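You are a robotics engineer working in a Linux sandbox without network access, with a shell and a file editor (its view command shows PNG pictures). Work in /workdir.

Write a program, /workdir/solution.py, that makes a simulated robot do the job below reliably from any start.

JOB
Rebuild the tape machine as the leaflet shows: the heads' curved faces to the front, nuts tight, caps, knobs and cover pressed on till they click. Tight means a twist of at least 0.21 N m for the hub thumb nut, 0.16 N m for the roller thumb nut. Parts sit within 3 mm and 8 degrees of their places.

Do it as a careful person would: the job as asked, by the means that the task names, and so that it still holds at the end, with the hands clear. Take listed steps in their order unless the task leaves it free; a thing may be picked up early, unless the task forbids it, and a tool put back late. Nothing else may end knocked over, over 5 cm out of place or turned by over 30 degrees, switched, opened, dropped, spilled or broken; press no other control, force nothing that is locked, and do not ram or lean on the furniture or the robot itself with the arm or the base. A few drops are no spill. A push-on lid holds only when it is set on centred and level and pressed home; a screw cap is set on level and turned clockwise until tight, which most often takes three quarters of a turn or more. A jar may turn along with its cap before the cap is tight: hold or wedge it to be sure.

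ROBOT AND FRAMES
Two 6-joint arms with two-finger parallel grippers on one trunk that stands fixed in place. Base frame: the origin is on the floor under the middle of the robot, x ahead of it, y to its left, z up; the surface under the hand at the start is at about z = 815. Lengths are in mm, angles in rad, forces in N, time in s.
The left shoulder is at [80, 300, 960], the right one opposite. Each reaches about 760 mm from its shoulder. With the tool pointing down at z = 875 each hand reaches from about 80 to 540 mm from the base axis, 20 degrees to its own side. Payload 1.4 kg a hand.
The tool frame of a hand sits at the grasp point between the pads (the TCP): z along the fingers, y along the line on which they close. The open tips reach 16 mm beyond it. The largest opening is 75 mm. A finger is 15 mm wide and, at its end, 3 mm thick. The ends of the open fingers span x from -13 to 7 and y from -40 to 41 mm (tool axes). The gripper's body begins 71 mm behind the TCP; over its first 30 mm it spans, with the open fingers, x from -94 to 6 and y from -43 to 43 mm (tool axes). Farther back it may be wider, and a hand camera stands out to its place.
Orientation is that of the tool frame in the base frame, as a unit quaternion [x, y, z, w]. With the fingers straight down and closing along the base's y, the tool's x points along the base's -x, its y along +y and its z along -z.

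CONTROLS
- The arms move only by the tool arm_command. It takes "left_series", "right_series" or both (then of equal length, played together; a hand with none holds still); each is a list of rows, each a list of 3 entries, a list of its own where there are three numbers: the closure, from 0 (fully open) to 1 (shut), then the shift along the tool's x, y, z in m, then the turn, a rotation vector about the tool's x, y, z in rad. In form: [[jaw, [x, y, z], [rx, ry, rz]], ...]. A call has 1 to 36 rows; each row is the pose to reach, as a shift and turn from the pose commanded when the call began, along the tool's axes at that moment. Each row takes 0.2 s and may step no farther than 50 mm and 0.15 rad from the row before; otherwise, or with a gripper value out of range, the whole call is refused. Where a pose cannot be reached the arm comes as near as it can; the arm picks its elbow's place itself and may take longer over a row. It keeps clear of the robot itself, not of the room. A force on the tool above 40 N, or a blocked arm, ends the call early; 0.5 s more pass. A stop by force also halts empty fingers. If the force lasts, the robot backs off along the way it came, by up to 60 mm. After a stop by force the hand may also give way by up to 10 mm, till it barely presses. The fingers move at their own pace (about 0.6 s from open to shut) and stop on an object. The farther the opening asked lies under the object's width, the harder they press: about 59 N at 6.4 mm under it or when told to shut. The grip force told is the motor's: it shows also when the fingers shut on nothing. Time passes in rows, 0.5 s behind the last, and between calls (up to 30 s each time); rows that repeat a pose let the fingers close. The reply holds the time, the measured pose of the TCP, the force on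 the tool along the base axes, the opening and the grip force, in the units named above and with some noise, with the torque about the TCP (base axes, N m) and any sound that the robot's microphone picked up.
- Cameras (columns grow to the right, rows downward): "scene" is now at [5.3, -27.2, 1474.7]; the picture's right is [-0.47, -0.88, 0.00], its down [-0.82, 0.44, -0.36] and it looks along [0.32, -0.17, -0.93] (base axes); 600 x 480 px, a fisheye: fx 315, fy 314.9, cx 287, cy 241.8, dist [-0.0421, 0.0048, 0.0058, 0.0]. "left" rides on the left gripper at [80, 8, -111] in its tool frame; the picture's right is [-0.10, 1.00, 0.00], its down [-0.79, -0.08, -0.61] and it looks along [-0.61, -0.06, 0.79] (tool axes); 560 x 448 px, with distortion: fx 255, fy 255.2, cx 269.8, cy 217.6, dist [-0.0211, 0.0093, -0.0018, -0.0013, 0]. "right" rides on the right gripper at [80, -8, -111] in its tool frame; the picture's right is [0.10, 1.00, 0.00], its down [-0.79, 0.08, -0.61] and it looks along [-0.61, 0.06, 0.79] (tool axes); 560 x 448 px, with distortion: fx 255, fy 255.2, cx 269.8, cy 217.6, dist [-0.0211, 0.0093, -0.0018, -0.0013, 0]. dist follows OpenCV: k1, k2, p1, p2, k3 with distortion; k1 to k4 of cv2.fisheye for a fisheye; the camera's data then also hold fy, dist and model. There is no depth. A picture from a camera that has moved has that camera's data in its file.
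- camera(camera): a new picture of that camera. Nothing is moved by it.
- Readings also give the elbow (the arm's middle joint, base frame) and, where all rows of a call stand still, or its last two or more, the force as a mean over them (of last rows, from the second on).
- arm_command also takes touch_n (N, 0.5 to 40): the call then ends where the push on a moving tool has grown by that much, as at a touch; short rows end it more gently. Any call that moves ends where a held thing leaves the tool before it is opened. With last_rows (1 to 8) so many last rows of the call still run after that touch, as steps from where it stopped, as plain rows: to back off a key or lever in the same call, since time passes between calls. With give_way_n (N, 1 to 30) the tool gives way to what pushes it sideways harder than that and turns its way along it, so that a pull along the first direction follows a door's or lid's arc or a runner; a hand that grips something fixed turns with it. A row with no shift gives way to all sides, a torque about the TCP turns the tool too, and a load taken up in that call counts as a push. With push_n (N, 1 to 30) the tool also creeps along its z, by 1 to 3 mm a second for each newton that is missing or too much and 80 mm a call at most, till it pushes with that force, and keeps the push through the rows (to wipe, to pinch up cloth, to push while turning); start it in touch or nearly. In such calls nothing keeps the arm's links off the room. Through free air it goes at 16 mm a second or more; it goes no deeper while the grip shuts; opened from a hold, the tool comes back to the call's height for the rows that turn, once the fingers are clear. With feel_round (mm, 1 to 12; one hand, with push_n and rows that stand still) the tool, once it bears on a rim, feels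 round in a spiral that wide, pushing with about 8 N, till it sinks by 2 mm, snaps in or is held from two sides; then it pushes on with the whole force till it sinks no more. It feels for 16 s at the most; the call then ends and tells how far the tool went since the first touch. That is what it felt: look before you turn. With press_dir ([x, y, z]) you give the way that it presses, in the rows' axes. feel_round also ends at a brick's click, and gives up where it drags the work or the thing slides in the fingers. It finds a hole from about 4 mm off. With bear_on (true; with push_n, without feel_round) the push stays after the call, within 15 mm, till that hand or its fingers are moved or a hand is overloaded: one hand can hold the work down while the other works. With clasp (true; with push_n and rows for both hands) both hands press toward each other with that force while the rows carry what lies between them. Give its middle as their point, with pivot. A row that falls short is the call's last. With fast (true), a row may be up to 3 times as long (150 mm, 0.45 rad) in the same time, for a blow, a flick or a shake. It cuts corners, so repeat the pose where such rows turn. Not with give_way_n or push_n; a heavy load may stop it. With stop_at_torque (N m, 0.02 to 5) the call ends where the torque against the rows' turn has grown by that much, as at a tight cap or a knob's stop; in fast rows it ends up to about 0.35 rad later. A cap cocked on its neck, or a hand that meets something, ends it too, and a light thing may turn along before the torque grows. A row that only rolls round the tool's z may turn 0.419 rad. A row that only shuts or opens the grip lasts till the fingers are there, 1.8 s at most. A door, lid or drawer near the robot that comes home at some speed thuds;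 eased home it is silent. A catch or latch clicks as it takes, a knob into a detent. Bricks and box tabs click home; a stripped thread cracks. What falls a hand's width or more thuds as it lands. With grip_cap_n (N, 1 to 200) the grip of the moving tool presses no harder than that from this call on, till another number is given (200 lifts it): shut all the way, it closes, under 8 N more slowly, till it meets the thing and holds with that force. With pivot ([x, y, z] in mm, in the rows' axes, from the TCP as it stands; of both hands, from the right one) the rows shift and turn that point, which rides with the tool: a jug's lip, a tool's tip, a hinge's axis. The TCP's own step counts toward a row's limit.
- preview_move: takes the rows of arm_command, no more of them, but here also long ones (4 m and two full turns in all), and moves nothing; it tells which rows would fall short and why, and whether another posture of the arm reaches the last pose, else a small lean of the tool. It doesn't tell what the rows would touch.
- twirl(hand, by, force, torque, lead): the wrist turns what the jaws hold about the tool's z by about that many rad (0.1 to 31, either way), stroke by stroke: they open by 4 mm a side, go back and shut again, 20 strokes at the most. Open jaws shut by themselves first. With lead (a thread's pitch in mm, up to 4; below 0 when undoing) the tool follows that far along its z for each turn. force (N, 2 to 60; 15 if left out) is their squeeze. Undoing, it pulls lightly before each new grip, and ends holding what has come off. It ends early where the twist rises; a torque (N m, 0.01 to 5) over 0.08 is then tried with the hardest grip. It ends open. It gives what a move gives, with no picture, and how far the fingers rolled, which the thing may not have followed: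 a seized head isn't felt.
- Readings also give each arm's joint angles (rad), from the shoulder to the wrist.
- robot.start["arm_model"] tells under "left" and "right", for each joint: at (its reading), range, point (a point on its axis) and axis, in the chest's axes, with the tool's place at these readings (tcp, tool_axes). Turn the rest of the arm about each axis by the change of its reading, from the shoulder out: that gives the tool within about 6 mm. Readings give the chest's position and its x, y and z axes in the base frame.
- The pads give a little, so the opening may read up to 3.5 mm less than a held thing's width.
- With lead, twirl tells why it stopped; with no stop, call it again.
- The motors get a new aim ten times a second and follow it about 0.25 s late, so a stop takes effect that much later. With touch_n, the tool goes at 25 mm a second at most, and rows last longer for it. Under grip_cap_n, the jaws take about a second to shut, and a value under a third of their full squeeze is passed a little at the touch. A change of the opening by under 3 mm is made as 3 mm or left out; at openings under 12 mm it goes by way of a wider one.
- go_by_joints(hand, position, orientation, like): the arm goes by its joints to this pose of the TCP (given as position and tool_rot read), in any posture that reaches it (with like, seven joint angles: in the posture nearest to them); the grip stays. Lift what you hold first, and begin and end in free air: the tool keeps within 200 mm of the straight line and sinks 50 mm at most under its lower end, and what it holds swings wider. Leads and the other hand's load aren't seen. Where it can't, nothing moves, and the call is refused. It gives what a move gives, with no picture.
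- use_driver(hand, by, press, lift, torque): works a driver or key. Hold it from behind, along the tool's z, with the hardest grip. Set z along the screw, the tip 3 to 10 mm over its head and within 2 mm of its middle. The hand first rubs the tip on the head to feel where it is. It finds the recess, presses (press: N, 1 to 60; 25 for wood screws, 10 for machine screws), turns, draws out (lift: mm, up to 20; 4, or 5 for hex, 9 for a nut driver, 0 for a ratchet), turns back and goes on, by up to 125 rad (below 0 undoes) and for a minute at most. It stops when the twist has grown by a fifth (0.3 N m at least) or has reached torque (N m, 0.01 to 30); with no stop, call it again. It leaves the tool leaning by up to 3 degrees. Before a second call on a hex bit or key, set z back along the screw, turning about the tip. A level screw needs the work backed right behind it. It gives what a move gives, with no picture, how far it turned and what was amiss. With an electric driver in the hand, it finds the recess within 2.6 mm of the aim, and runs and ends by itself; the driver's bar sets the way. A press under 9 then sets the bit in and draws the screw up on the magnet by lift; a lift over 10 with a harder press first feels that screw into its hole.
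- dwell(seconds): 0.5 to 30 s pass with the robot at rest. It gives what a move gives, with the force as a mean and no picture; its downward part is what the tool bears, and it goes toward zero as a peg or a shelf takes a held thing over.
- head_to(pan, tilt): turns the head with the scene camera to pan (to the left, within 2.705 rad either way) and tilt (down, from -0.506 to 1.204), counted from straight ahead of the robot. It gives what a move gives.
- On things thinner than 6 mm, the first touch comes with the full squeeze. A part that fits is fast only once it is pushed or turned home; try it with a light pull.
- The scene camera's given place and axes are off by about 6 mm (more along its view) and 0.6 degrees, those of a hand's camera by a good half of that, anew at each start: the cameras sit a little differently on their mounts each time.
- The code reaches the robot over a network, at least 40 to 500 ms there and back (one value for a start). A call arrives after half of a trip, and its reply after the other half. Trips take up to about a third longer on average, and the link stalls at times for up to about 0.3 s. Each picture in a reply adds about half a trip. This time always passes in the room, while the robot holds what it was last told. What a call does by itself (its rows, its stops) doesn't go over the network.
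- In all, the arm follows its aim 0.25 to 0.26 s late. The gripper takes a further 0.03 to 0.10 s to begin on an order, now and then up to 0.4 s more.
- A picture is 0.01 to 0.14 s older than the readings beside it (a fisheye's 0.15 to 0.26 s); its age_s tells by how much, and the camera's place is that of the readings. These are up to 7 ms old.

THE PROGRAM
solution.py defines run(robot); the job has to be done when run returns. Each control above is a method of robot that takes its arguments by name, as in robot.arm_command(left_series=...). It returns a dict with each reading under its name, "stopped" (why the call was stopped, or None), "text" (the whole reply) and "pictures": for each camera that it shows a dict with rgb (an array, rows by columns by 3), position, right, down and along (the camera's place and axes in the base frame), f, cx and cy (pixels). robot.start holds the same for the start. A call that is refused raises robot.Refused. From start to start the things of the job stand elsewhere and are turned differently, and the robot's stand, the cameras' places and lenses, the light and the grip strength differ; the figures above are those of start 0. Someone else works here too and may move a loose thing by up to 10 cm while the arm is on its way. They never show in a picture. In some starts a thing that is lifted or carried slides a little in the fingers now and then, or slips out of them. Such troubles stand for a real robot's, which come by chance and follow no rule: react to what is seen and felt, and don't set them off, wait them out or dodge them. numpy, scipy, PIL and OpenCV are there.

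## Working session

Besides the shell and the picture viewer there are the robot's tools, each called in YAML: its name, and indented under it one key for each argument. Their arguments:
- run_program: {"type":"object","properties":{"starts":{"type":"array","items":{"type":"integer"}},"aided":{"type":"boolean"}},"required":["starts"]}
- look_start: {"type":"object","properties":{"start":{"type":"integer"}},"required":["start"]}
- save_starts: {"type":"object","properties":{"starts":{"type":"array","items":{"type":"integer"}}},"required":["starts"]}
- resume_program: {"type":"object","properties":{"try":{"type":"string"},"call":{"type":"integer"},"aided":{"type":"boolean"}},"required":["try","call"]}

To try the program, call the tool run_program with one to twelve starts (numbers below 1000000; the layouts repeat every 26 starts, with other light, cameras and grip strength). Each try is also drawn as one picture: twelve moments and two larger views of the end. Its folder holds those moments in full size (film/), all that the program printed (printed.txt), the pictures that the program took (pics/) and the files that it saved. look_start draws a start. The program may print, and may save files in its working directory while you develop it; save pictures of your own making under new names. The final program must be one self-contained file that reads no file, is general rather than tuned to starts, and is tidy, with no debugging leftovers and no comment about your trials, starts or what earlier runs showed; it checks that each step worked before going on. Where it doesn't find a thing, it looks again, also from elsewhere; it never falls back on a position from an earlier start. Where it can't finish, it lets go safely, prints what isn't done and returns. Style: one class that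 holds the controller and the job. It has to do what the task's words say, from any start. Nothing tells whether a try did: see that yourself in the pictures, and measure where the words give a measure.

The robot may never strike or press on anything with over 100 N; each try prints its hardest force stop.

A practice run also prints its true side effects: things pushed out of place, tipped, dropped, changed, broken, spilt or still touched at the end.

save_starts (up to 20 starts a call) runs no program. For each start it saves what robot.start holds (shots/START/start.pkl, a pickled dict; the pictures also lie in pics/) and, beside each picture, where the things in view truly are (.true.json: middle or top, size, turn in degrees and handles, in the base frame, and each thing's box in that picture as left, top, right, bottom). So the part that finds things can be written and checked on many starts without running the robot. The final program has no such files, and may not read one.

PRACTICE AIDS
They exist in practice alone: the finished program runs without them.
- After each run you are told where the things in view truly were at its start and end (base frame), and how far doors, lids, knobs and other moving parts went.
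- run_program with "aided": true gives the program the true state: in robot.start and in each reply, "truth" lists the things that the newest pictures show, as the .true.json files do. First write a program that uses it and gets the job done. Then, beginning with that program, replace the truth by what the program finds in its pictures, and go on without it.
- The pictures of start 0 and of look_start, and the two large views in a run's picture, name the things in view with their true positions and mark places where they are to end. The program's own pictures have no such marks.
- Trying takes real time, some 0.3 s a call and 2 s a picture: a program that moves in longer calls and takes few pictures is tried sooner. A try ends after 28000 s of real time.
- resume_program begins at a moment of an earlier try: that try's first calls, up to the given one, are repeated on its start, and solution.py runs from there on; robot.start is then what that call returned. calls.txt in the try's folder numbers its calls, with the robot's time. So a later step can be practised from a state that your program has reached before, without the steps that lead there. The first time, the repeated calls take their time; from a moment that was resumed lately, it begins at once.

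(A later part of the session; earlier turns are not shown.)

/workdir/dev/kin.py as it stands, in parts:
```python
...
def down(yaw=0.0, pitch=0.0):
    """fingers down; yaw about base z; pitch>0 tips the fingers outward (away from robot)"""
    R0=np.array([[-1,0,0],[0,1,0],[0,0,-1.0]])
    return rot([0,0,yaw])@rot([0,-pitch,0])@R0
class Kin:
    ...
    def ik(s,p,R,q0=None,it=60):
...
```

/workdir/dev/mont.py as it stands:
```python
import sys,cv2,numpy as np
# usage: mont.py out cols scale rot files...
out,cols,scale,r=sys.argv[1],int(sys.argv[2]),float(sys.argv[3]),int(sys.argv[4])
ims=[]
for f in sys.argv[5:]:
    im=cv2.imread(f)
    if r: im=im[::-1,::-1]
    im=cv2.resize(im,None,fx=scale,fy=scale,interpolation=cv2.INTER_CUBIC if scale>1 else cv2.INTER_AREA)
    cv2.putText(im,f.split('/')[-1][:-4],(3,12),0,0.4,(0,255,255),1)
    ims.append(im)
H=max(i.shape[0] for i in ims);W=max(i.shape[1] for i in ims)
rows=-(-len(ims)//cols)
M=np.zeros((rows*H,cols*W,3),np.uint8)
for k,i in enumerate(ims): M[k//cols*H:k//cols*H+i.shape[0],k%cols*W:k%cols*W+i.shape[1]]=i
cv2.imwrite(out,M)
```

run_program:
  starts: [0,1,2,3,4,5,6,7,8,9,10,11]
  aided: true

```text
start 0: the program ran to its end; ended at 12 s after 12 calls; force stops 0; side effects: none; picture: runs/007_start0/film.png
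truly, at the start (base frame, mm): reel table middle [605.0, 68.0, 747.0], turned -28.0 degrees; hub adaptor middle [612.0, -172.0, 753.0], turned 7.0 degrees; guide roller middle [621.0, 226.0, 750.0], turned 146.0 degrees; reel table middle [520.0, -666.0, 747.0], turned 110.0 degrees; guide roller middle [508.0, -557.0, 750.0], turned 87.0 degrees; erase head middle [471.0, 115.0, 751.0], turned -110.0 degrees; record head middle [407.0, 95.0, 751.0], turned -17.0 degrees; playback head middle [255.0, -28.0, 751.0], turned 125.0 degrees; capstan sleeve middle [319.0, 255.0, 752.0], turned 105.0 degrees; hub thumb nut middle [418.0, 0.0, 748.0], turned -101.0 degrees; roller cap middle [520.0, 131.0, 747.0], turned -78.0 degrees; level knob middle [468.0, 68.0, 750.0], turned -52.0 degrees; hub thumb nut middle [460.0, -453.0, 748.0], turned -87.0 degrees; roller cap middle [409.0, -516.0, 747.0], turned -104.0 degrees; level knob middle [307.0, -665.0, 750.0], turned -102.0 degrees; head cover middle [284.0, -527.0, 757.0], turned -61.0 degrees
truly, at the end (base frame, mm): reel table middle [605.0, 68.0, 747.0], turned -28.0 degrees; hub adaptor middle [612.0, -172.0, 753.0], turned 7.0 degrees; reel table middle [520.0, -666.0, 747.0], turned 110.0 degrees; guide roller middle [508.0, -557.0, 750.0], turned 87.0 degrees; playback head middle [255.0, -28.0, 751.0], turned 125.0 degrees; pinch roller middle [590.0, -508.0, 750.0], turned 29.0 degrees; hub thumb nut middle [418.0, 0.0, 748.0], turned -101.0 degrees; level knob middle [468.0, 68.0, 750.0], turned -52.0 degrees; hub thumb nut middle [460.0, -453.0, 748.0], turned -87.0 degrees; roller cap middle [409.0, -516.0, 747.0], turned -104.0 degrees; level knob middle [307.0, -665.0, 750.0], turned -102.0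 degrees; head cover middle [284.0, -527.0, 757.0], turned -61.0 degrees; roller thumb nut middle [259.0, -423.0, 748.0], turned -116.0 degrees; tape machine deck record key middle [299.0, -369.0, 785.0], slid to -0.0 (shut 0.0, open 2.0); tape machine deck play key middle [299.0, -337.0, 785.0], slid to -0.0 (shut 0.0, open 2.0); tape machine deck stop key middle [299.0, -305.0, 785.0], slid to -0.0 (shut 0.0, open 2.0)
truly, parts that move: tape machine deck record key slides from 0 (shut) to 2 (open) mm: -0 at the start, -0 to -0 on the way, -0 at the end; tape machine deck play key slides from 0 (shut) to 2 (open) mm: -0 at the start, -0 to -0 on the way, -0 at the end; tape machine deck stop key slides from 0 (shut) to 2 (open) mm: -0 at the start, -0 to -0 on the way, -0 at the end

start 1: the program ran to its end; ended at 15 s after 12 calls; force stops 0; side effects: none; picture: runs/007_start1/film.png
truly, at the start (base frame, mm): reel table middle [314.0, 97.0, 747.0], turned 26.0 degrees; hub adaptor middle [698.0, 139.0, 753.0], turned -23.0 degrees; guide roller middle [342.0, -13.0, 750.0], turned -95.0 degrees; reel table middle [654.0, -186.0, 747.0], turned -106.0 degrees; hub adaptor middle [655.0, -320.0, 753.0], turned -74.0 degrees; guide roller middle [329.0, -713.0, 750.0], turned -53.0 degrees; erase head middle [414.0, 71.0, 751.0], turned -78.0 degrees; record head middle [300.0, -80.0, 751.0], turned -91.0 degrees; playback head middle [542.0, -44.0, 751.0], turned -84.0 degrees; capstan sleeve middle [533.0, 237.0, 752.0], turned 85.0 degrees; pinch roller middle [429.0, -526.0, 750.0], turned -41.0 degrees; hub thumb nut middle [418.0, -56.0, 748.0], turned -118.0 degrees; roller cap middle [521.0, 141.0, 747.0], turned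 -51.0 degrees; level knob middle [448.0, 167.0, 750.0], turned -7.0 degrees; hub thumb nut middle [616.0, -487.0, 748.0], turned -78.0 degrees; roller cap middle [540.0, -747.0, 747.0], turned 154.0 degrees
truly, at the end (base frame, mm): hub adaptor middle [698.0, 139.0, 753.0], turned -23.0 degrees; guide roller middle [342.0, -13.0, 750.0], turned -95.0 degrees; reel table middle [654.0, -186.0, 747.0], turned -106.0 degrees; hub adaptor middle [655.0, -320.0, 753.0], turned -74.0 degrees; erase head middle [414.0, 71.0, 751.0], turned -78.0 degrees; record head middle [300.0, -80.0, 751.0], turned -91.0 degrees; playback head middle [542.0, -44.0, 751.0], turned -84.0 degrees; pinch roller middle [429.0, -526.0, 750.0], turned -41.0 degrees; hub thumb nut middle [418.0, -56.0, 748.0], turned -118.0 degrees; hub thumb nut middle [616.0, -487.0, 748.0], turned -78.0 degrees; roller cap middle [540.0, -747.0, 747.0], turned 154.0 degrees; level knob middle [346.0, -655.0, 750.0], turned 81.0 degrees; head cover middle [349.0, -566.0, 757.0], turned -68.0 degrees; roller thumb nut middle [431.0, -584.0, 748.0], turned -73.0 degrees; tape machine deck record key middle [349.0, -419.0, 785.0], slid to -0.0 (shut 0.0, open 2.0); tape machine deck play key middle [349.0, -387.0, 785.0], slid to -0.0 (shut 0.0, open 2.0)
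truly, parts that move: tape machine deck record key slides from 0 (shut) to 2 (open) mm: -0 at the start, -0 to -0 on the way, -0 at the end; tape machine deck play key slides from 0 (shut) to 2 (open) mm: -0 at the start, -0 to -0 on the way, -0 at the end

start 2: the program ran to its end; ended at 13 s after 12 calls; force stops 0; side effects: none; picture: runs/007_start2/film.png
truly, at the start (base frame, mm): reel table middle [512.0, -80.0, 747.0], turned 25.0 degrees; hub adaptor middle [409.0, 302.0, 753.0], turned 154.0 degrees; guide roller middle [184.0, 133.0, 750.0], turned 154.0 degrees; reel table middle [513.0, -222.0, 747.0], turned 64.0 degrees; hub adaptor middle [439.0, -400.0, 753.0], turned 98.0 degrees; guide roller middle [520.0, -556.0, 750.0], turned 4.0 degrees; erase head middle [206.0, 190.0, 751.0], turned -122.0 degrees; record head middle [261.0, 203.0, 751.0], turned -64.0 degrees; playback head middle [294.0, 93.0, 751.0], turned -122.0 degrees; capstan sleeve middle [169.0, 14.0, 752.0], turned -9.0 degrees; hub thumb nut middle [415.0, 149.0, 748.0], turned -79.0 degrees; roller cap middle [281.0, 298.0, 747.0], turned -102.0 degrees; level knob middle [193.0, 236.0, 750.0], turned 103.0 degrees; hub thumb nut middle [296.0, -446.0, 748.0], turned -86.0 degrees; roller cap middle [381.0, -536.0, 747.0], turned -86.0 degrees; level knob middle [375.0, -396.0, 750.0], turned -98.0 degrees
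truly, at the end (base frame, mm): reel table middle [512.0, -80.0, 747.0], turned 25.0 degrees; reel table middle [513.0, -222.0, 747.0], turned 64.0 degrees; hub adaptor middle [439.0, -400.0, 753.0], turned 98.0 degrees; guide roller middle [520.0, -556.0, 750.0], turned 4.0 degrees; pinch roller middle [273.0, -637.0, 750.0], turned -13.0 degrees; hub thumb nut middle [296.0, -446.0, 748.0], turned -86.0 degrees; roller cap middle [381.0, -536.0, 747.0], turned -86.0 degrees; level knob middle [375.0, -396.0, 750.0], turned -98.0 degrees; head cover middle [183.0, -477.0, 757.0], turned -90.0 degrees; roller thumb nut middle [242.0, -384.0, 748.0], turned 86.0 degrees; tape machine deck record key middle [199.0, -269.0, 785.0], slid to -0.0 (shut 0.0, open 2.0); tape machine deck play key middle [199.0, -237.0, 785.0], slid to -0.0 (shut 0.0, open 2.0); tape machine deck stop key middle [199.0, -205.0, 785.0], slid to -0.0 (shut 0.0, open 2.0); tape machine deck rewind key middle [199.0, -173.0, 785.0], slid to -0.0 (shut 0.0, open 2.0)
truly, parts that move: tape machine deck record key slides from 0 (shut) to 2 (open) mm: -0 at the start, -0 to -0 on the way, -0 at the end; tape machine deck play key slides from 0 (shut) to 2 (open) mm: -0 at the start, -0 to -0 on the way, -0 at the end; tape machine deck stop key slides from 0 (shut) to 2 (open) mm: -0 at the start, -0 to -0 on the way, -0 at the end; tape machine deck rewind key slides from 0 (shut) to 2 (open) mm: -0 at the start, -0 to -0 on the way, -0 at the end

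start 3: the program ran to its end; ended at 15 s after 12 calls; force stops 0; side effects: none; picture: runs/007_start3/film.png
truly, at the start (base frame, mm): reel table middle [501.0, 514.0, 747.0], turned 3.0 degrees; hub adaptor middle [662.0, 263.0, 753.0], turned 119.0 degrees; guide roller middle [618.0, 490.0, 750.0], turned -142.0 degrees; reel table middle [703.0, -210.0, 747.0], turned -161.0 degrees; hub adaptor middle [455.0, -236.0, 753.0], turned -22.0 degrees; guide roller middle [381.0, -121.0, 750.0], turned 100.0 degrees; erase head middle [358.0, 209.0, 751.0], turned -57.0 degrees; record head middle [378.0, 150.0, 751.0], turned 162.0 degrees; playback head middle [420.0, 251.0, 751.0], turned -92.0 degrees; pinch roller middle [378.0, -17.0, 750.0], turned 10.0 degrees; hub thumb nut middle [497.0, 326.0, 748.0], turned -59.0 degrees; roller cap middle [553.0, 303.0, 747.0], turned 7.0 degrees; level knob middle [457.0, 391.0, 750.0], turned -93.0 degrees; hub thumb nut middle [629.0, -269.0, 748.0], turned -65.0 degrees; roller cap middle [619.0, -451.0, 747.0], turned -90.0 degrees; level knob middle [563.0, -277.0, 750.0], turned -76.0 degrees
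truly, at the end (base frame, mm): reel table middle [501.0, 514.0, 747.0], turned 3.0 degrees; reel table middle [703.0, -210.0, 747.0], turned -161.0 degrees; hub adaptor middle [455.0, -236.0, 753.0], turned -22.0 degrees; guide roller middle [381.0, -121.0, 750.0], turned 100.0 degrees; pinch roller middle [378.0, -17.0, 750.0], turned 10.0 degrees; hub thumb nut middle [629.0, -269.0, 748.0], turned -65.0 degrees; roller cap middle [619.0, -451.0, 747.0], turned -90.0 degrees; level knob middle [563.0, -277.0, 750.0], turned -76.0 degrees; head cover middle [373.0, -310.0, 757.0], turned -92.0 degrees; roller thumb nut middle [493.0, -326.0, 748.0], turned -82.0 degrees

start 4: the program ran to its end; ended at 16 s after 12 calls; force stops 0; side effects: none; picture: runs/007_start4/film.png
truly, at the start (base frame, mm): hub adaptor middle [618.0, 500.0, 753.0], turned 119.0 degrees; guide roller middle [314.0, 125.0, 750.0], turned -7.0 degrees; reel table middle [583.0, -178.0, 747.0], turned -176.0 degrees; hub adaptor middle [509.0, -289.0, 753.0], turned 66.0 degrees; guide roller middle [300.0, -32.0, 750.0], turned 100.0 degrees; erase head middle [435.0, 377.0, 751.0], turned -74.0 degrees; record head middle [309.0, 350.0, 751.0], turned -115.0 degrees; playback head middle [413.0, 324.0, 751.0], turned -112.0 degrees; capstan sleeve middle [597.0, 340.0, 752.0], turned 1.0 degrees; pinch roller middle [638.0, -286.0, 750.0], turned -150.0 degrees; hub thumb nut middle [535.0, 347.0, 748.0], turned 39.0 degrees; roller cap middle [355.0, 400.0, 747.0], turned -22.0 degrees; level knob middle [375.0, 444.0, 750.0], turned -69.0 degrees; hub thumb nut middle [385.0, -145.0, 748.0], turned -121.0 degrees; roller cap middle [390.0, -347.0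, 747.0], turned 151.0 degrees; level knob middle [439.0, -378.0, 750.0], turned -80.0 degrees
truly, at the end (base frame, mm): reel table middle [583.0, -178.0, 747.0], turned -176.0 degrees; hub adaptor middle [509.0, -289.0, 753.0], turned 66.0 degrees; guide roller middle [300.0, -32.0, 750.0], turned 100.0 degrees; pinch roller middle [638.0, -286.0, 750.0], turned -150.0 degrees; roller cap middle [355.0, 400.0, 747.0], turned -22.0 degrees; level knob middle [375.0, 444.0, 750.0], turned -69.0 degrees; hub thumb nut middle [385.0, -145.0, 748.0], turned -121.0 degrees; roller cap middle [390.0, -347.0, 747.0], turned 151.0 degrees; level knob middle [439.0, -378.0, 750.0], turned -80.0 degrees; head cover middle [344.0, -261.0, 757.0], turned -92.0 degrees; roller thumb nut middle [416.0, -268.0, 748.0], turned -90.0 degrees

start 5: the program ran to its end; ended at 11 s after 12 calls; force stops 0; side effects: none; picture: runs/007_start5/film.png
truly, at the start (base frame, mm): reel table middle [568.0, 401.0, 747.0], turned -30.0 degrees; hub adaptor middle [268.0, 631.0, 753.0], turned 153.0 degrees; guide roller middle [471.0, 645.0, 750.0], turned -2.0 degrees; reel table middle [548.0, -230.0, 747.0], turned 47.0 degrees; hub adaptor middle [270.0, 50.0, 753.0], turned 11.0 degrees; erase head middle [358.0, 484.0, 751.0], turned -103.0 degrees; record head middle [246.0, 303.0, 751.0], turned -150.0 degrees; playback head middle [308.0, 390.0, 751.0], turned -105.0 degrees; capstan sleeve middle [290.0, 560.0, 752.0], turned -124.0 degrees; pinch roller middle [446.0, -302.0, 750.0], turned 168.0 degrees; hub thumb nut middle [456.0, 393.0, 748.0], turned -100.0 degrees; roller cap middle [544.0, 481.0, 747.0], turned -94.0 degrees; level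 knob middle [422.0, 544.0, 750.0], turned -30.0 degrees; hub thumb nut middle [515.0, -105.0, 748.0], turned -83.0 degrees; roller cap middle [445.0, -228.0, 747.0], turned 136.0 degrees; level knob middle [370.0, -246.0, 750.0], turned -73.0 degrees
truly, at the end (base frame, mm): hub adaptor middle [268.0, 631.0, 753.0], turned 153.0 degrees; guide roller middle [471.0, 645.0, 750.0], turned -2.0 degrees; reel table middle [548.0, -230.0, 747.0], turned 47.0 degrees; hub adaptor middle [270.0, 50.0, 753.0], turned 11.0 degrees; erase head middle [358.0, 484.0, 751.0], turned -103.0 degrees; playback head middle [308.0, 390.0, 751.0], turned -105.0 degrees; capstan sleeve middle [290.0, 560.0, 752.0], turned -124.0 degrees; pinch roller middle [446.0, -302.0, 750.0], turned 168.0 degrees; roller cap middle [544.0, 481.0, 747.0], turned -94.0 degrees; level knob middle [422.0, 544.0, 750.0], turned -30.0 degrees; hub thumb nut middle [515.0, -105.0, 748.0], turned -83.0 degrees; roller cap middle [445.0, -228.0, 747.0], turned 136.0 degrees; level knob middle [370.0, -246.0, 750.0], turned -73.0 degrees; head cover middle [267.0, -148.0, 757.0], turned 41.0 degrees; roller thumb nut middle [369.0, -176.0, 748.0], turned -120.0 degrees

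start 6: the program ran to its end; ended at 14 s after 12 calls; force stops 0; side effects: none; picture: runs/007_start6/film.png
truly, at the start (base frame, mm): reel table middle [382.0, 550.0, 747.0], turned 102.0 degrees; hub adaptor middle [491.0, 333.0, 753.0], turned 11.0 degrees; guide roller middle [473.0, 419.0, 750.0], turned 137.0 degrees; reel table middle [227.0, -393.0, 747.0], turned -157.0 degrees; hub adaptor middle [582.0, -369.0, 753.0], turned -22.0 degrees; guide roller middle [562.0, -289.0, 750.0], turned 170.0 degrees; erase head middle [252.0, 345.0, 751.0], turned -102.0 degrees; record head middle [222.0, 195.0, 751.0], turned -98.0 degrees; playback head middle [250.0, 265.0, 751.0], turned -75.0 degrees; capstan sleeve middle [528.0, 270.0, 752.0], turned 118.0 degrees; pinch roller middle [245.0, -488.0, 750.0], turned -66.0 degrees; hub thumb nut middle [337.0, 254.0, 748.0], turned -69.0 degrees; roller cap middle [419.0, 325.0, 747.0], turned 8.0 degrees; level knob middle [288.0, 422.0, 750.0], turned -66.0 degrees; hub thumb nut middle [288.0, -238.0, 748.0], turned -2.0 degrees; roller cap middle [301.0, -339.0, 747.0], turned -101.0 degrees
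truly, at the end (base frame, mm): reel table middle [382.0, 550.0, 747.0], turned 102.0 degrees; guide roller middle [473.0, 419.0, 750.0], turned 137.0 degrees; reel table middle [227.0, -393.0, 747.0], turned -157.0 degrees; hub adaptor middle [582.0, -369.0, 753.0], turned -22.0 degrees; guide roller middle [562.0, -289.0, 750.0], turned 170.0 degrees; pinch roller middle [245.0, -488.0, 750.0], turned -66.0 degrees; roller cap middle [419.0, 325.0, 747.0], turned 8.0 degrees; level knob middle [288.0, 422.0, 750.0], turned -66.0 degrees; hub thumb nut middle [288.0, -238.0, 748.0], turned -2.0 degrees; roller cap middle [301.0, -339.0, 747.0], turned -101.0 degrees; level knob middle [371.0, -313.0, 750.0], turned 39.0 degrees; head cover middle [223.0, -247.0, 757.0], turned -98.0 degrees; roller thumb nut middle [431.0, -281.0, 748.0], turned -111.0 degrees

start 7: the program ran to its end; ended at 12 s after 12 calls; force stops 0; side effects: none; picture: runs/007_start7/film.png
truly, at the start (base frame, mm): reel table middle [413.0, 434.0, 747.0], turned -91.0 degrees; hub adaptor middle [345.0, 336.0, 753.0], turned 177.0 degrees; guide roller middle [532.0, 297.0, 750.0], turned -1.0 degrees; reel table middle [668.0, -305.0, 747.0], turned -50.0 degrees; hub adaptor middle [672.0, -218.0, 753.0], turned 98.0 degrees; guide roller middle [326.0, -65.0, 750.0], turned 94.0 degrees; erase head middle [435.0, 286.0, 751.0], turned -165.0 degrees; record head middle [379.0, 274.0, 751.0], turned -56.0 degrees; playback head middle [302.0, 107.0, 751.0], turned -121.0 degrees; capstan sleeve middle [554.0, 449.0, 752.0], turned -89.0 degrees; pinch roller middle [475.0, -543.0, 750.0], turned -11.0 degrees; hub thumb nut middle [568.0, 246.0, 748.0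], turned -162.0 degrees; roller cap middle [616.0, 352.0, 747.0], turned -83.0 degrees; level knob middle [503.0, 250.0, 750.0], turned -67.0 degrees; hub thumb nut middle [419.0, -255.0, 748.0], turned -68.0 degrees; roller cap middle [342.0, -489.0, 747.0], turned -128.0 degrees
truly, at the end (base frame, mm): reel table middle [413.0, 434.0, 747.0], turned -91.0 degrees; hub adaptor middle [345.0, 336.0, 753.0], turned 177.0 degrees; reel table middle [668.0, -305.0, 747.0], turned -50.0 degrees; hub adaptor middle [672.0, -218.0, 753.0], turned 98.0 degrees; guide roller middle [326.0, -65.0, 750.0], turned 94.0 degrees; pinch roller middle [475.0, -543.0, 750.0], turned -11.0 degrees; hub thumb nut middle [419.0, -255.0, 748.0], turned -68.0 degrees; roller cap middle [342.0, -489.0, 747.0], turned -128.0 degrees; level knob middle [413.0, -349.0, 750.0], turned -108.0 degrees; head cover middle [318.0, -297.0, 757.0], turned -87.0 degrees; roller thumb nut middle [529.0, -360.0, 748.0], turned -12.0 degrees

start 8: the program ran to its end; ended at 11 s after 12 calls; force stops 0; side effects: none; picture: runs/007_start8/film.png
truly, at the start (base frame, mm): reel table middle [309.0, 92.0, 747.0], turned 175.0 degrees; hub adaptor middle [591.0, 278.0, 753.0], turned 30.0 degrees; guide roller middle [681.0, 339.0, 750.0], turned -161.0 degrees; reel table middle [637.0, -298.0, 747.0], turned 12.0 degrees; hub adaptor middle [567.0, -398.0, 753.0], turned -90.0 degrees; guide roller middle [319.0, -51.0, 750.0], turned -74.0 degrees; erase head middle [421.0, 329.0, 751.0], turned 130.0 degrees; record head middle [330.0, 306.0, 751.0], turned -109.0 degrees; playback head middle [403.0, 270.0, 751.0], turned -115.0 degrees; capstan sleeve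 middle [598.0, 346.0, 752.0], turned -44.0 degrees; pinch roller middle [345.0, -393.0, 750.0], turned -45.0 degrees; hub thumb nut middle [488.0, 338.0, 748.0], turned -112.0 degrees; roller cap middle [596.0, 442.0, 747.0], turned -66.0 degrees; level knob middle [345.0, 409.0, 750.0], turned 150.0 degrees; hub thumb nut middle [473.0, -202.0, 748.0], turned -65.0 degrees; roller cap middle [452.0, -313.0, 747.0], turned 160.0 degrees
truly, at the end (base frame, mm): reel table middle [637.0, -298.0, 747.0], turned 12.0 degrees; hub adaptor middle [567.0, -398.0, 753.0], turned -90.0 degrees; guide roller middle [319.0, -51.0, 750.0], turned -74.0 degrees; pinch roller middle [345.0, -393.0, 750.0], turned -45.0 degrees; level knob middle [345.0, 409.0, 750.0], turned 150.0 degrees; hub thumb nut middle [473.0, -202.0, 748.0], turned -65.0 degrees; roller cap middle [452.0, -313.0, 747.0], turned 160.0 degrees; level knob middle [538.0, -310.0, 750.0], turned -73.0 degrees; head cover middle [337.0, -249.0, 757.0], turned -87.0 degrees; roller thumb nut middle [407.0, -259.0, 748.0], turned -96.0 degrees

start 9: the program ran to its end; ended at 14 s after 12 calls; force stops 0; side effects: none; picture: runs/007_start9/film.png
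truly, at the start (base frame, mm): reel table middle [492.0, 503.0, 747.0], turned -26.0 degrees; hub adaptor middle [635.0, 248.0, 753.0], turned 143.0 degrees; hub adaptor middle [419.0, -561.0, 753.0], turned 176.0 degrees; guide roller middle [729.0, -244.0, 750.0], turned 28.0 degrees; record head middle [379.0, 218.0, 751.0], turned -71.0 degrees; playback head middle [446.0, 206.0, 751.0], turned -69.0 degrees; capstan sleeve middle [367.0, 136.0, 752.0], turned -43.0 degrees; pinch roller middle [581.0, -488.0, 750.0], turned -163.0 degrees; hub thumb nut middle [433.0, 273.0, 748.0], turned 122.0 degrees; level knob middle [385.0, 363.0, 750.0], turned -148.0 degrees; hub thumb nut middle [471.0, -271.0, 748.0], turned 29.0 degrees; roller cap middle [539.0, -350.0, 747.0], turned 90.0 degrees; level knob middle [461.0, -408.0, 750.0], turned -70.0 degrees; head cover middle [397.0, -384.0, 757.0], turned -90.0 degrees; roller thumb nut middle [485.0, -341.0, 748.0], turned -20.0 degrees; tape machine deck rewind key middle [399.0, -73.0, 785.0], slid to -0.0 (shut 0.0, open 2.0)
truly, at the end (base frame, mm): reel table middle [492.0, 503.0, 747.0], turned -26.0 degrees; reel table middle [691.0, -71.0, 747.0], turned 63.0 degrees; hub adaptor middle [419.0, -561.0, 753.0], turned 176.0 degrees; guide roller middle [729.0, -244.0, 750.0], turned 28.0 degrees; pinch roller middle [581.0, -488.0, 750.0], turned -163.0 degrees; level knob middle [385.0, 363.0, 750.0], turned -148.0 degrees; hub thumb nut middle [471.0, -271.0, 748.0], turned 29.0 degrees; roller cap middle [539.0, -350.0, 747.0], turned 90.0 degrees; level knob middle [461.0, -408.0, 750.0], turned -70.0 degrees; head cover middle [397.0, -384.0, 757.0], turned -90.0 degrees; roller thumb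 nut middle [485.0, -341.0, 748.0], turned -20.0 degrees
truly, parts that move: tape machine deck rewind key slides from 0 (shut) to 2 (open) mm: -0 at the start, -0 to -0 on the way, -0 at the end

start 10: the program ran to its end; ended at 12 s after 12 calls; force stops 0; side effects: none; picture: runs/007_start10/film.png
truly, at the start (base frame, mm): reel table middle [476.0, 362.0, 747.0], turned 176.0 degrees; hub adaptor middle [502.0, 479.0, 753.0], turned 61.0 degrees; guide roller middle [320.0, 586.0, 750.0], turned -69.0 degrees; reel table middle [516.0, -295.0, 747.0], turned 92.0 degrees; hub adaptor middle [486.0, -182.0, 753.0], turned -170.0 degrees; guide roller middle [230.0, 61.0, 750.0], turned -57.0 degrees; erase head middle [300.0, 423.0, 751.0], turned -89.0 degrees; record head middle [231.0, 379.0, 751.0], turned -96.0 degrees; playback head middle [284.0, 353.0, 751.0], turned -56.0 degrees; capstan sleeve middle [374.0, 300.0, 752.0], turned -120.0 degrees; pinch roller middle [324.0, -402.0, 750.0], turned 70.0 degrees; hub thumb nut middle [331.0, 291.0, 748.0], turned -93.0 degrees; roller cap middle [413.0, 492.0, 747.0], turned 66.0 degrees; level knob middle [235.0, 459.0, 750.0], turned 169.0 degrees; hub thumb nut middle [370.0, -154.0, 748.0], turned -104.0 degrees; roller cap middle [476.0, -354.0, 747.0], turned -87.0 degrees
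truly, at the end (base frame, mm): hub adaptor middle [502.0, 479.0, 753.0], turned 61.0 degrees; guide roller middle [320.0, 586.0, 750.0], turned -69.0 degrees; reel table middle [516.0, -295.0, 747.0], turned 92.0 degrees; hub adaptor middle [486.0, -182.0, 753.0], turned -170.0 degrees; erase head middle [300.0, 423.0, 751.0], turned -89.0 degrees; pinch roller middle [324.0, -402.0, 750.0], turned 70.0 degrees; roller cap middle [413.0, 492.0, 747.0], turned 66.0 degrees; level knob middle [235.0, 459.0, 750.0], turned 169.0 degrees; hub thumb nut middle [370.0, -154.0, 748.0], turned -104.0 degrees; roller cap middle [476.0, -354.0, 747.0], turned -87.0 degrees; level knob middle [394.0, -300.0, 750.0], turned -17.0 degrees; head cover middle [214.0, -254.0, 757.0], turned -94.0 degrees; roller thumb nut middle [310.0, -192.0, 748.0], turned -43.0 degrees

start 11: the program ran to its end; ended at 15 s after 12 calls; force stops 0; side effects: none; picture: runs/007_start11/film.png
truly, at the start (base frame, mm): reel table middle [609.0, 82.0, 747.0], turned -127.0 degrees; hub adaptor middle [507.0, 495.0, 753.0], turned 86.0 degrees; guide roller middle [615.0, 236.0, 750.0], turned 136.0 degrees; reel table middle [565.0, -336.0, 747.0], turned -137.0 degrees; hub adaptor middle [525.0, -466.0, 753.0], turned 99.0 degrees; guide roller middle [394.0, -468.0, 750.0], turned 0.0 degrees; erase head middle [305.0, 238.0, 751.0], turned -79.0 degrees; record head middle [394.0, 335.0, 751.0], turned -41.0 degrees; playback head middle [238.0, 250.0, 751.0], turned -89.0 degrees; capstan sleeve middle [329.0, 380.0, 752.0], turned 131.0 degrees; pinch roller middle [599.0, -34.0, 750.0], turned 171.0 degrees; hub thumb nut middle [360.0, 253.0, 748.0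], turned -102.0 degrees; roller cap middle [517.0, 382.0, 747.0], turned -116.0 degrees; level knob middle [349.0, 302.0, 750.0], turned -85.0 degrees; hub thumb nut middle [420.0, -243.0, 748.0], turned -75.0 degrees; roller cap middle [377.0, -383.0, 747.0], turned 165.0 degrees
truly, at the end (base frame, mm): reel table middle [609.0, 82.0, 747.0], turned -127.0 degrees; hub adaptor middle [507.0, 495.0, 753.0], turned 86.0 degrees; reel table middle [565.0, -336.0, 747.0], turned -137.0 degrees; hub adaptor middle [525.0, -466.0, 753.0], turned 99.0 degrees; guide roller middle [394.0, -468.0, 750.0], turned 0.0 degrees; capstan sleeve middle [329.0, 380.0, 752.0], turned 131.0 degrees; pinch roller middle [599.0, -34.0, 750.0], turned 171.0 degrees; hub thumb nut middle [420.0, -243.0, 748.0], turned -75.0 degrees; roller cap middle [377.0, -383.0, 747.0], turned 165.0 degrees; level knob middle [424.0, -311.0, 750.0], turned 104.0 degrees; head cover middle [311.0, -275.0, 757.0], turned -126.0 degrees; roller thumb nut middle [482.0, -316.0, 748.0], turned -29.0 degrees
```

```bash
cd /workdir; ls runs runs/007*; df -h . | tail -1
```

```text
runs:
003_start1
004_start0
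005_start0
006_start0
007_start0
007_start1
007_start10
007_start11
007_start2
007_start3
007_start4
007_start5
007_start6
007_start7
007_start8
007_start9

runs/007_start0:
calls.txt
film
film.png
log.pkl
pics
printed.txt
solution.py

runs/007_start1:
calls.txt
film
film.png
log.pkl
pics
printed.txt
solution.py

runs/007_start10:
calls.txt
film
film.png
log.pkl
pics
printed.txt
solution.py

runs/007_start11:
calls.txt
film
film.png
log.pkl
pics
printed.txt
solution.py

runs/007_start2:
calls.txt
film
film.png
log.pkl
pics
printed.txt
solution.py

runs/007_start3:
calls.txt
film
film.png
log.pkl
pics
printed.txt
solution.py

runs/007_start4:
calls.txt
film
film.png
log.pkl
pics
printed.txt
solution.py

runs/007_start5:
calls.txt
film
film.png
log.pkl
pics
printed.txt
solution.py

runs/007_start6:
calls.txt
film
film.png
log.pkl
pics
printed.txt
solution.py

runs/007_start7:
calls.txt
film
film.png
log.pkl
pics
printed.txt
solution.py

runs/007_start8:
calls.txt
film
film.png
log.pkl
pics
printed.txt
solution.py

runs/007_start9:
calls.txt
film
film.png
log.pkl
pics
printed.txt
solution.py
/dev/vda        252G  1.6G   80G   2% /
```

```bash
cd /workdir
(cat dev/kin.py; cat <<'E'
import pickle,time
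def run(robot):
    log=[('start',{},robot.start)]
    def call(n,**k):
        try:
            r=getattr(robot,n)(**k); log.append((n,k,r)); return r
        except robot.Refused as e: print('refused',n,k.get('position'),e)
    def go(h,p,R): return call('go_by_joints',hand=h,position=list(map(float,p)),orientation=Rot.from_matrix(R).as_quat().tolist())
    go('left',[100,550,1000],down(1.45))
    go('right',[400,-300,920],down(0))
    t0=time.time()
    for ax in range(3):
        for sg,n in ((1,10),(-1,20),(1,10)):
            for i in range(n):
                v=[0,0,0]; v[ax]=0.001*sg
                call('arm_command',right_series=[[0,v,[0,0,0]]])
    print('120 calls',time.time()-t0); t0=time.time()
    call('dwell',seconds=20)
    print('dwell',time.time()-t0); t0=time.time()
    rng=np.random.default_rng(0)
    for h,sy in (('right',-300),('left',300)):
        K=Kin(robot.start['arm_model'][h],robot.start['chest position'],robot.start['chest axes'])
        n=0
        go(h,[300,sy*0.5,960],down(0))
        while n<30:
            p=np.array([rng.uniform(220,480),rng.uniform(-300,40),rng.uniform(905,990)])
            az=np.arctan2(p[1]-sy,p[0]-60)
            R=down(az+rng.uniform(-1,1)*(n%3)*0.6,rng.uniform(-0.4,0.4))
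            if K.ik(p,R)[1]>0.3: continue
            if go(h,p,R) is None: continue
            call('dwell',seconds=0.5)
            call('camera',camera=h); n+=1
        go(h,[300,sy,980],down(0))
        go(h,[100,sy*550/300,1000],down(np.sign(sy)*1.45))
    print('pics',time.time()-t0)
    for pan in (-0.6,0,0.4):
        call('head_to',pan=pan,tilt=1.1); call('camera',camera='scene')
    pickle.dump(log,open('log.pkl','wb'))
E
) > solution.py
```

```text
(no output)
```

run_program:
  starts: [2,28]
  aided: true

```text
start 2: the program ran to its end; ended at 298 s after 315 calls; force stops 0; side effects: none; picture: runs/008_start2/film.png
truly, at the start (base frame, mm): reel table middle [512.0, -80.0, 747.0], turned 25.0 degrees; hub adaptor middle [409.0, 302.0, 753.0], turned 154.0 degrees; guide roller middle [184.0, 133.0, 750.0], turned 154.0 degrees; reel table middle [513.0, -222.0, 747.0], turned 64.0 degrees; hub adaptor middle [439.0, -400.0, 753.0], turned 98.0 degrees; guide roller middle [520.0, -556.0, 750.0], turned 4.0 degrees; erase head middle [206.0, 190.0, 751.0], turned -122.0 degrees; record head middle [261.0, 203.0, 751.0], turned -64.0 degrees; playback head middle [294.0, 93.0, 751.0], turned -122.0 degrees; capstan sleeve middle [169.0, 14.0, 752.0], turned -9.0 degrees; hub thumb nut middle [415.0, 149.0, 748.0], turned -79.0 degrees; roller cap middle [281.0, 298.0, 747.0], turned -102.0 degrees; level knob middle [193.0, 236.0, 750.0], turned 103.0 degrees; hub thumb nut middle [296.0, -446.0, 748.0], turned -86.0 degrees; roller cap middle [381.0, -536.0, 747.0], turned -86.0 degrees; level knob middle [375.0, -396.0, 750.0], turned -98.0 degrees
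truly, at the end (base frame, mm): reel table middle [512.0, -80.0, 747.0], turned 25.0 degrees; hub adaptor middle [409.0, 302.0, 753.0], turned 154.0 degrees; reel table middle [513.0, -222.0, 747.0], turned 64.0 degrees; hub adaptor middle [439.0, -400.0, 753.0], turned 98.0 degrees; guide roller middle [520.0, -556.0, 750.0], turned 4.0 degrees; erase head middle [206.0, 190.0, 751.0], turned -122.0 degrees; record head middle [261.0, 203.0, 751.0], turned -64.0 degrees; playback head middle [294.0, 93.0, 751.0], turned -122.0 degrees; capstan sleeve middle [169.0, 14.0, 752.0], turned -9.0 degrees; pinch roller middle [273.0, -637.0, 750.0], turned -13.0 degrees; hub thumb nut middle [415.0, 149.0, 748.0], turned -79.0 degrees; roller cap middle [281.0, 298.0, 747.0], turned -102.0 degrees; level knob middle [193.0, 236.0, 750.0], turned 103.0 degrees; hub thumb nut middle [296.0, -446.0, 748.0], turned -86.0 degrees; roller cap middle [381.0, -536.0, 747.0], turned -86.0 degrees; level knob middle [375.0, -396.0, 750.0], turned -98.0 degrees
120 calls 62.20750665664673
dwell 8.795728206634521
pics 123.10940909385681

start 28: the program ran to its end; ended at 275 s after 315 calls; force stops 0; side effects: none; picture: runs/008_start28/film.png
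truly, at the start (base frame, mm): reel table middle [512.0, -80.0, 747.0], turned 25.0 degrees; hub adaptor middle [409.0, 302.0, 753.0], turned 154.0 degrees; guide roller middle [184.0, 133.0, 750.0], turned 154.0 degrees; reel table middle [513.0, -222.0, 747.0], turned 64.0 degrees; hub adaptor middle [439.0, -400.0, 753.0], turned 98.0 degrees; guide roller middle [520.0, -556.0, 750.0], turned 4.0 degrees; erase head middle [206.0, 190.0, 751.0], turned -122.0 degrees; record head middle [261.0, 203.0, 751.0], turned -64.0 degrees; playback head middle [294.0, 93.0, 751.0], turned -122.0 degrees; capstan sleeve middle [169.0, 14.0, 752.0], turned -9.0 degrees; pinch roller middle [273.0, -637.0, 750.0], turned -13.0 degrees; hub thumb nut middle [415.0, 149.0, 748.0], turned -79.0 degrees; roller cap middle [281.0, 298.0, 747.0], turned -102.0 degrees; level knob middle [193.0, 236.0, 750.0], turned 103.0 degrees; hub thumb nut middle [296.0, -446.0, 748.0], turned -86.0 degrees; roller cap middle [381.0, -536.0, 747.0], turned -86.0 degrees
truly, at the end (base frame, mm): reel table middle [512.0, -80.0, 747.0], turned 25.0 degrees; hub adaptor middle [409.0, 302.0, 753.0], turned 154.0 degrees; reel table middle [513.0, -222.0, 747.0], turned 64.0 degrees; hub adaptor middle [439.0, -400.0, 753.0], turned 98.0 degrees; guide roller middle [520.0, -556.0, 750.0], turned 4.0 degrees; erase head middle [206.0, 190.0, 751.0], turned -122.0 degrees; record head middle [261.0, 203.0, 751.0], turned -64.0 degrees; playback head middle [294.0, 93.0, 751.0], turned -122.0 degrees; capstan sleeve middle [169.0, 14.0, 752.0], turned -9.0 degrees; pinch roller middle [273.0, -637.0, 750.0], turned -13.0 degrees; hub thumb nut middle [415.0, 149.0, 748.0], turned -79.0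 degrees; roller cap middle [281.0, 298.0, 747.0], turned -102.0 degrees; level knob middle [193.0, 236.0, 750.0], turned 103.0 degrees; hub thumb nut middle [296.0, -446.0, 748.0], turned -86.0 degrees; roller cap middle [381.0, -536.0, 747.0], turned -86.0 degrees; level knob middle [375.0, -396.0, 750.0], turned -98.0 degrees
120 calls 57.171796560287476
dwell 9.292795658111572
pics 113.70555901527405
```

```bash
cd /workdir; python3 - <<'E'
import pickle,numpy as np,cv2
L=pickle.load(open('runs/008_start2/log.pkl','rb'))
P=np.array([r['right_position']+r['right_contact_force'] for n,k,r in L[2:124]])
np.set_printoptions(linewidth=200,suppress=True)
for ax in range(3): print(P[ax*40:ax*40+41,ax]); print(P[ax*40:ax*40+41,3+ax])
print(P[-2:]); print(P[:41:4,:3].T)
E
python3 -c "import matplotlib; print(matplotlib.__version__)"; which gcc g++; pip list 2>/dev/null | wc -l
```

```text
[400.1 400.8 400.3 398.9 397.4 395.6 395.6 393.2 391.8 390.7 389.4 389.8 390.3 392.5 393.7 394.6 395.3 396.7 397.2 398.3 399.5 400.8 401.8 402.8 403.8 405.  406.1 406.9 407.8 408.8 410.6 410.2 408.9
 407.7 406.1 404.6 403.  403.  401.9 400.9 400.8]
[-5.8  6.9  1.6  5.9  2.5  2.4  1.2  2.9  6.6  2.   2.2 -1.5 -1.6 -2.6 -2.3 -2.  -1.3 -7.9 -1.2 -2.2 -2.6 -1.5 -1.6 -1.4 -2.2 -2.1 -2.6 -1.8 -1.9 -1.7 -4.3 -0.1  3.   2.3  2.4  1.4  1.1  2.5  2.2
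  3.1  2.1]
[-300.6 -299.4 -298.9 -298.2 -297.  -295.7 -295.7 -294.6 -293.8 -292.2 -290.8 -291.4 -292.1 -292.8 -293.7 -294.7 -295.  -296.4 -296.8 -297.8 -299.1 -300.8 -301.3 -301.7 -303.4 -305.1 -305.6 -306.1
 -306.5 -307.7 -308.1 -307.9 -307.1 -307.  -305.9 -305.3 -305.4 -304.4 -303.5 -302.7 -301.6]
[ 0.4 -1.1  0.   0.8 -0.1  0.3 -0.6 -0.8 -0.3 -0.9 -0.3  0.2  0.1  0.4  0.1  0.7  0.4  1.4 -0.2  0.2  0.3  1.2 -0.4  0.6  0.7  0.4  0.5  0.4  0.4  0.1  0.3 -0.2  1.   0.8 -0.6 -0.1 -1.2 -0.3  0.5
 -0.2 -1.2]
[918.5 918.4 918.1 916.9 915.5 914.5 914.5 914.  913.1 912.  911.5 911.5 911.8 912.9 913.2 915.  915.3 915.9 915.8 917.8 918.6 919.6 920.  921.3 922.2 922.7 924.2 924.9 925.7 927.1 927.4 927.4 927.2
 926.2 926.  925.  922.9 922.5 921.3 920.9 919.8]
[ 1.   0.9  1.   0.4  0.1  1.2 -0.5 -1.1  0.6 -0.2  1.1  1.3 -0.8 -1.3 -1.  -0.9 -0.4 -0.1 -0.5 -0.8 -1.7 -0.2  0.2 -0.4 -1.5 -1.1 -2.9 -1.2 -1.2 -1.2 -0.6 -1.1  0.7  0.4  0.9  0.2  1.2  0.1  0.6
 -0.2  0.7]
[[ 399.5 -300.2  919.8    1.2   -0.4    0.7]
 [ 399.2 -300.   919.7    1.     0.3    1. ]]
[[ 400.1  397.4  391.8  390.3  395.3  399.5  403.8  407.8  408.9  403.   400.8]
 [-299.2 -300.7 -299.9 -299.9 -300.5 -300.5 -300.5 -300.4 -300.5 -300.1 -300.6]
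 [ 917.2  918.4  918.5  919.3  920.1  920.3  920.5  920.3  919.4  918.6  918.7]]
0Traceback (most recent call last):
  File "<string>", line 1, in <module>
    import matplotlib; print(matplotlib.__version__)
    ^^^^^^^^^^^^^^^^^
ModuleNotFoundError: No module named 'matplotlib'
which: no gcc in (/usr/local/sbin:/usr/local/bin:/usr/sbin:/usr/bin:/sbin:/bin)
which: no g++ in (/usr/local/sbin:/usr/local/bin:/usr/sbin:/usr/bin:/sbin:/bin)
```

```bash
cd /workdir; python3 dev/mont.py /tmp/m.png 3 1 1 $(ls runs/008_start2/pics/*right.png | sed -n '2p;5p;9p') $(ls runs/008_start28/pics/*left.png | sed -n '2p;6p;10p')
```

```text
(no output)
```

View /tmp/m.png

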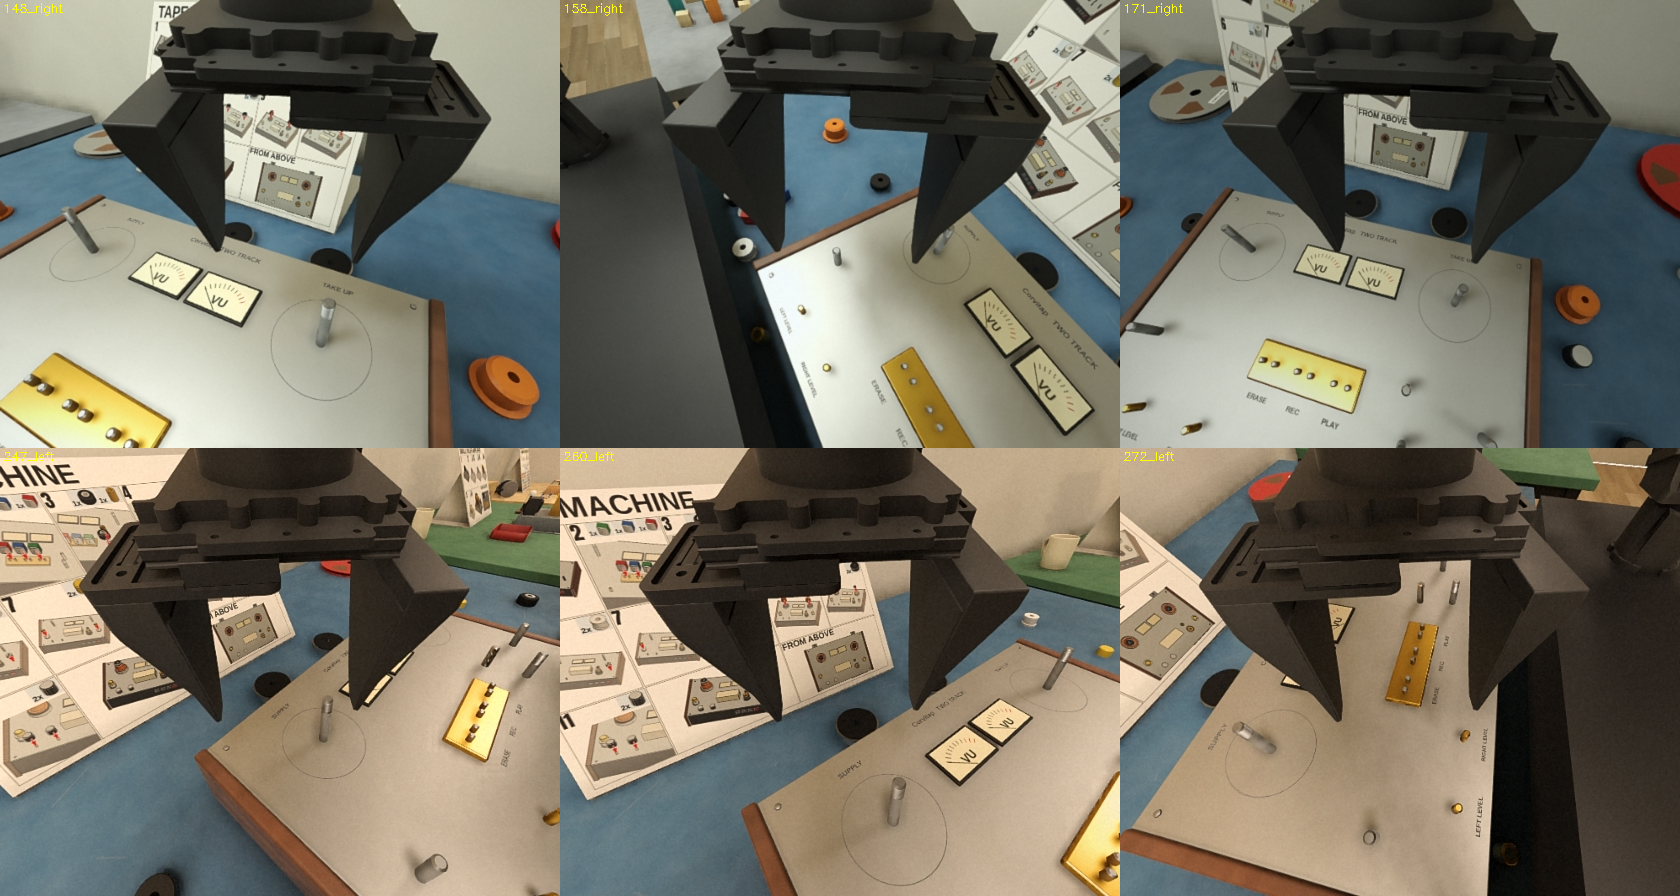

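```bash
cd /workdir/dev
cat > cam.py <<'E'
import numpy as np, cv2
from kin import *
class Cam:
    def __init__(s,pic):
        s.rgb=pic['rgb']; s.p=np.array(pic['position'],float)
        s.R=Rot.from_matrix(np.array([pic['right'],pic['down'],pic['along']]).T).as_matrix()
        s.f=np.array([pic['f'],pic.get('fy',pic['f'])]); s.c=np.array([pic['cx'],pic['cy']]); s.d=np.array(pic['dist'],float); s.fish=pic['model']=='fisheye'
        s.p0,s.R0=s.p.copy(),s.R.copy()
    def pix(s,X):
        d=s.d
        if s.fish:
            r=np.hypot(X[...,0],X[...,1])+1e-9; t=np.arctan2(r,X[...,2]); t2=t*t
            k=t*(1+t2*(d[0]+t2*(d[1]+t2*(d[2]+t2*d[3]))))/r
            return X[...,:2]*k[...,None]*s.f+s.c
        z=np.maximum(X[...,2],1e-3); x=X[...,0]/z; y=X[...,1]/z; r2=np.minimum(x*x+y*y,4)
        k=1+r2*(d[0]+r2*(d[1]+r2*d[4]))
        return np.stack([x*k+2*d[2]*x*y*(r2<4)+d[3]*(r2+2*x*x*(r2<4)),y*k+d[2]*(r2+2*y*y*(r2<4))+2*d[3]*x*y*(r2<4)],-1)*s.f+s.c
    def project(s,X): return s.pix((np.asarray(X,float)-s.p)@s.R)
    def rays(s,uv):
        uv=np.asarray(uv,float); K=np.array([[s.f[0],0,s.c[0]],[0,s.f[1],s.c[1]],[0,0,1]])
        f=cv2.fisheye.undistortPoints if s.fish else cv2.undistortPoints
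        n=f(uv.reshape(-1,1,2),K,s.d).reshape(uv.shape)
        v=np.concatenate([n,np.ones(n.shape[:-1]+(1,))],-1)@s.R.T
        return v/np.linalg.norm(v,axis=-1,keepdims=True)
    def on_plane(s,uv,z):
        v=s.rays(uv); return s.p+v*((z-s.p[2])/v[...,2:])
    def ortho(s,z,x0,x1,y0,y1,res):
        xs=np.arange(x1,x0,-res); ys=np.arange(y1,y0,-res)
        X=np.stack(np.broadcast_arrays(xs[:,None],ys[None,:],float(z)),-1)
        uv=s.project(X).astype(np.float32)
        return cv2.remap(s.rgb,uv[...,0],uv[...,1],cv2.INTER_CUBIC),uv
def save(n,rgb): cv2.imwrite(n,np.ascontiguousarray(np.clip(rgb,0,255).astype(np.uint8)[...,::-1]))
E
cat > t3.py <<'E'
from cam import *
import pickle
keys={0:(299,-369),1:(349,-419),2:(199,-269)}
acc=[]
for s,(kx,ky) in keys.items():
    L=pickle.load(open(f'../runs/007_start{s}/log.pkl','rb'))
    C=[Cam(r['pictures']['scene']) for r in L[1:] if 'scene' in r['pictures']]
    o,_=C[2].ortho(815,kx-40,kx+300,ky-100,ky+380,0.4); acc.append(o)
o=acc[2].copy()
for x in range(0,300,50): cv2.putText(o,str(x),(0,int((300-x)/0.4)),0,0.5,(255,255,0)); cv2.line(o,(0,int((300-x)/0.4)),(60,int((300-x)/0.4)),(255,255,0))
for y in range(-50,380,50): cv2.putText(o,str(y),(int((380-y)/0.4),15),0,0.5,(255,255,0)); cv2.line(o,(int((380-y)/0.4),0),(int((380-y)/0.4),60),(255,255,0))
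save('/tmp/m.png',o)
E
python3 t3.py
```

```text
(no output)
```

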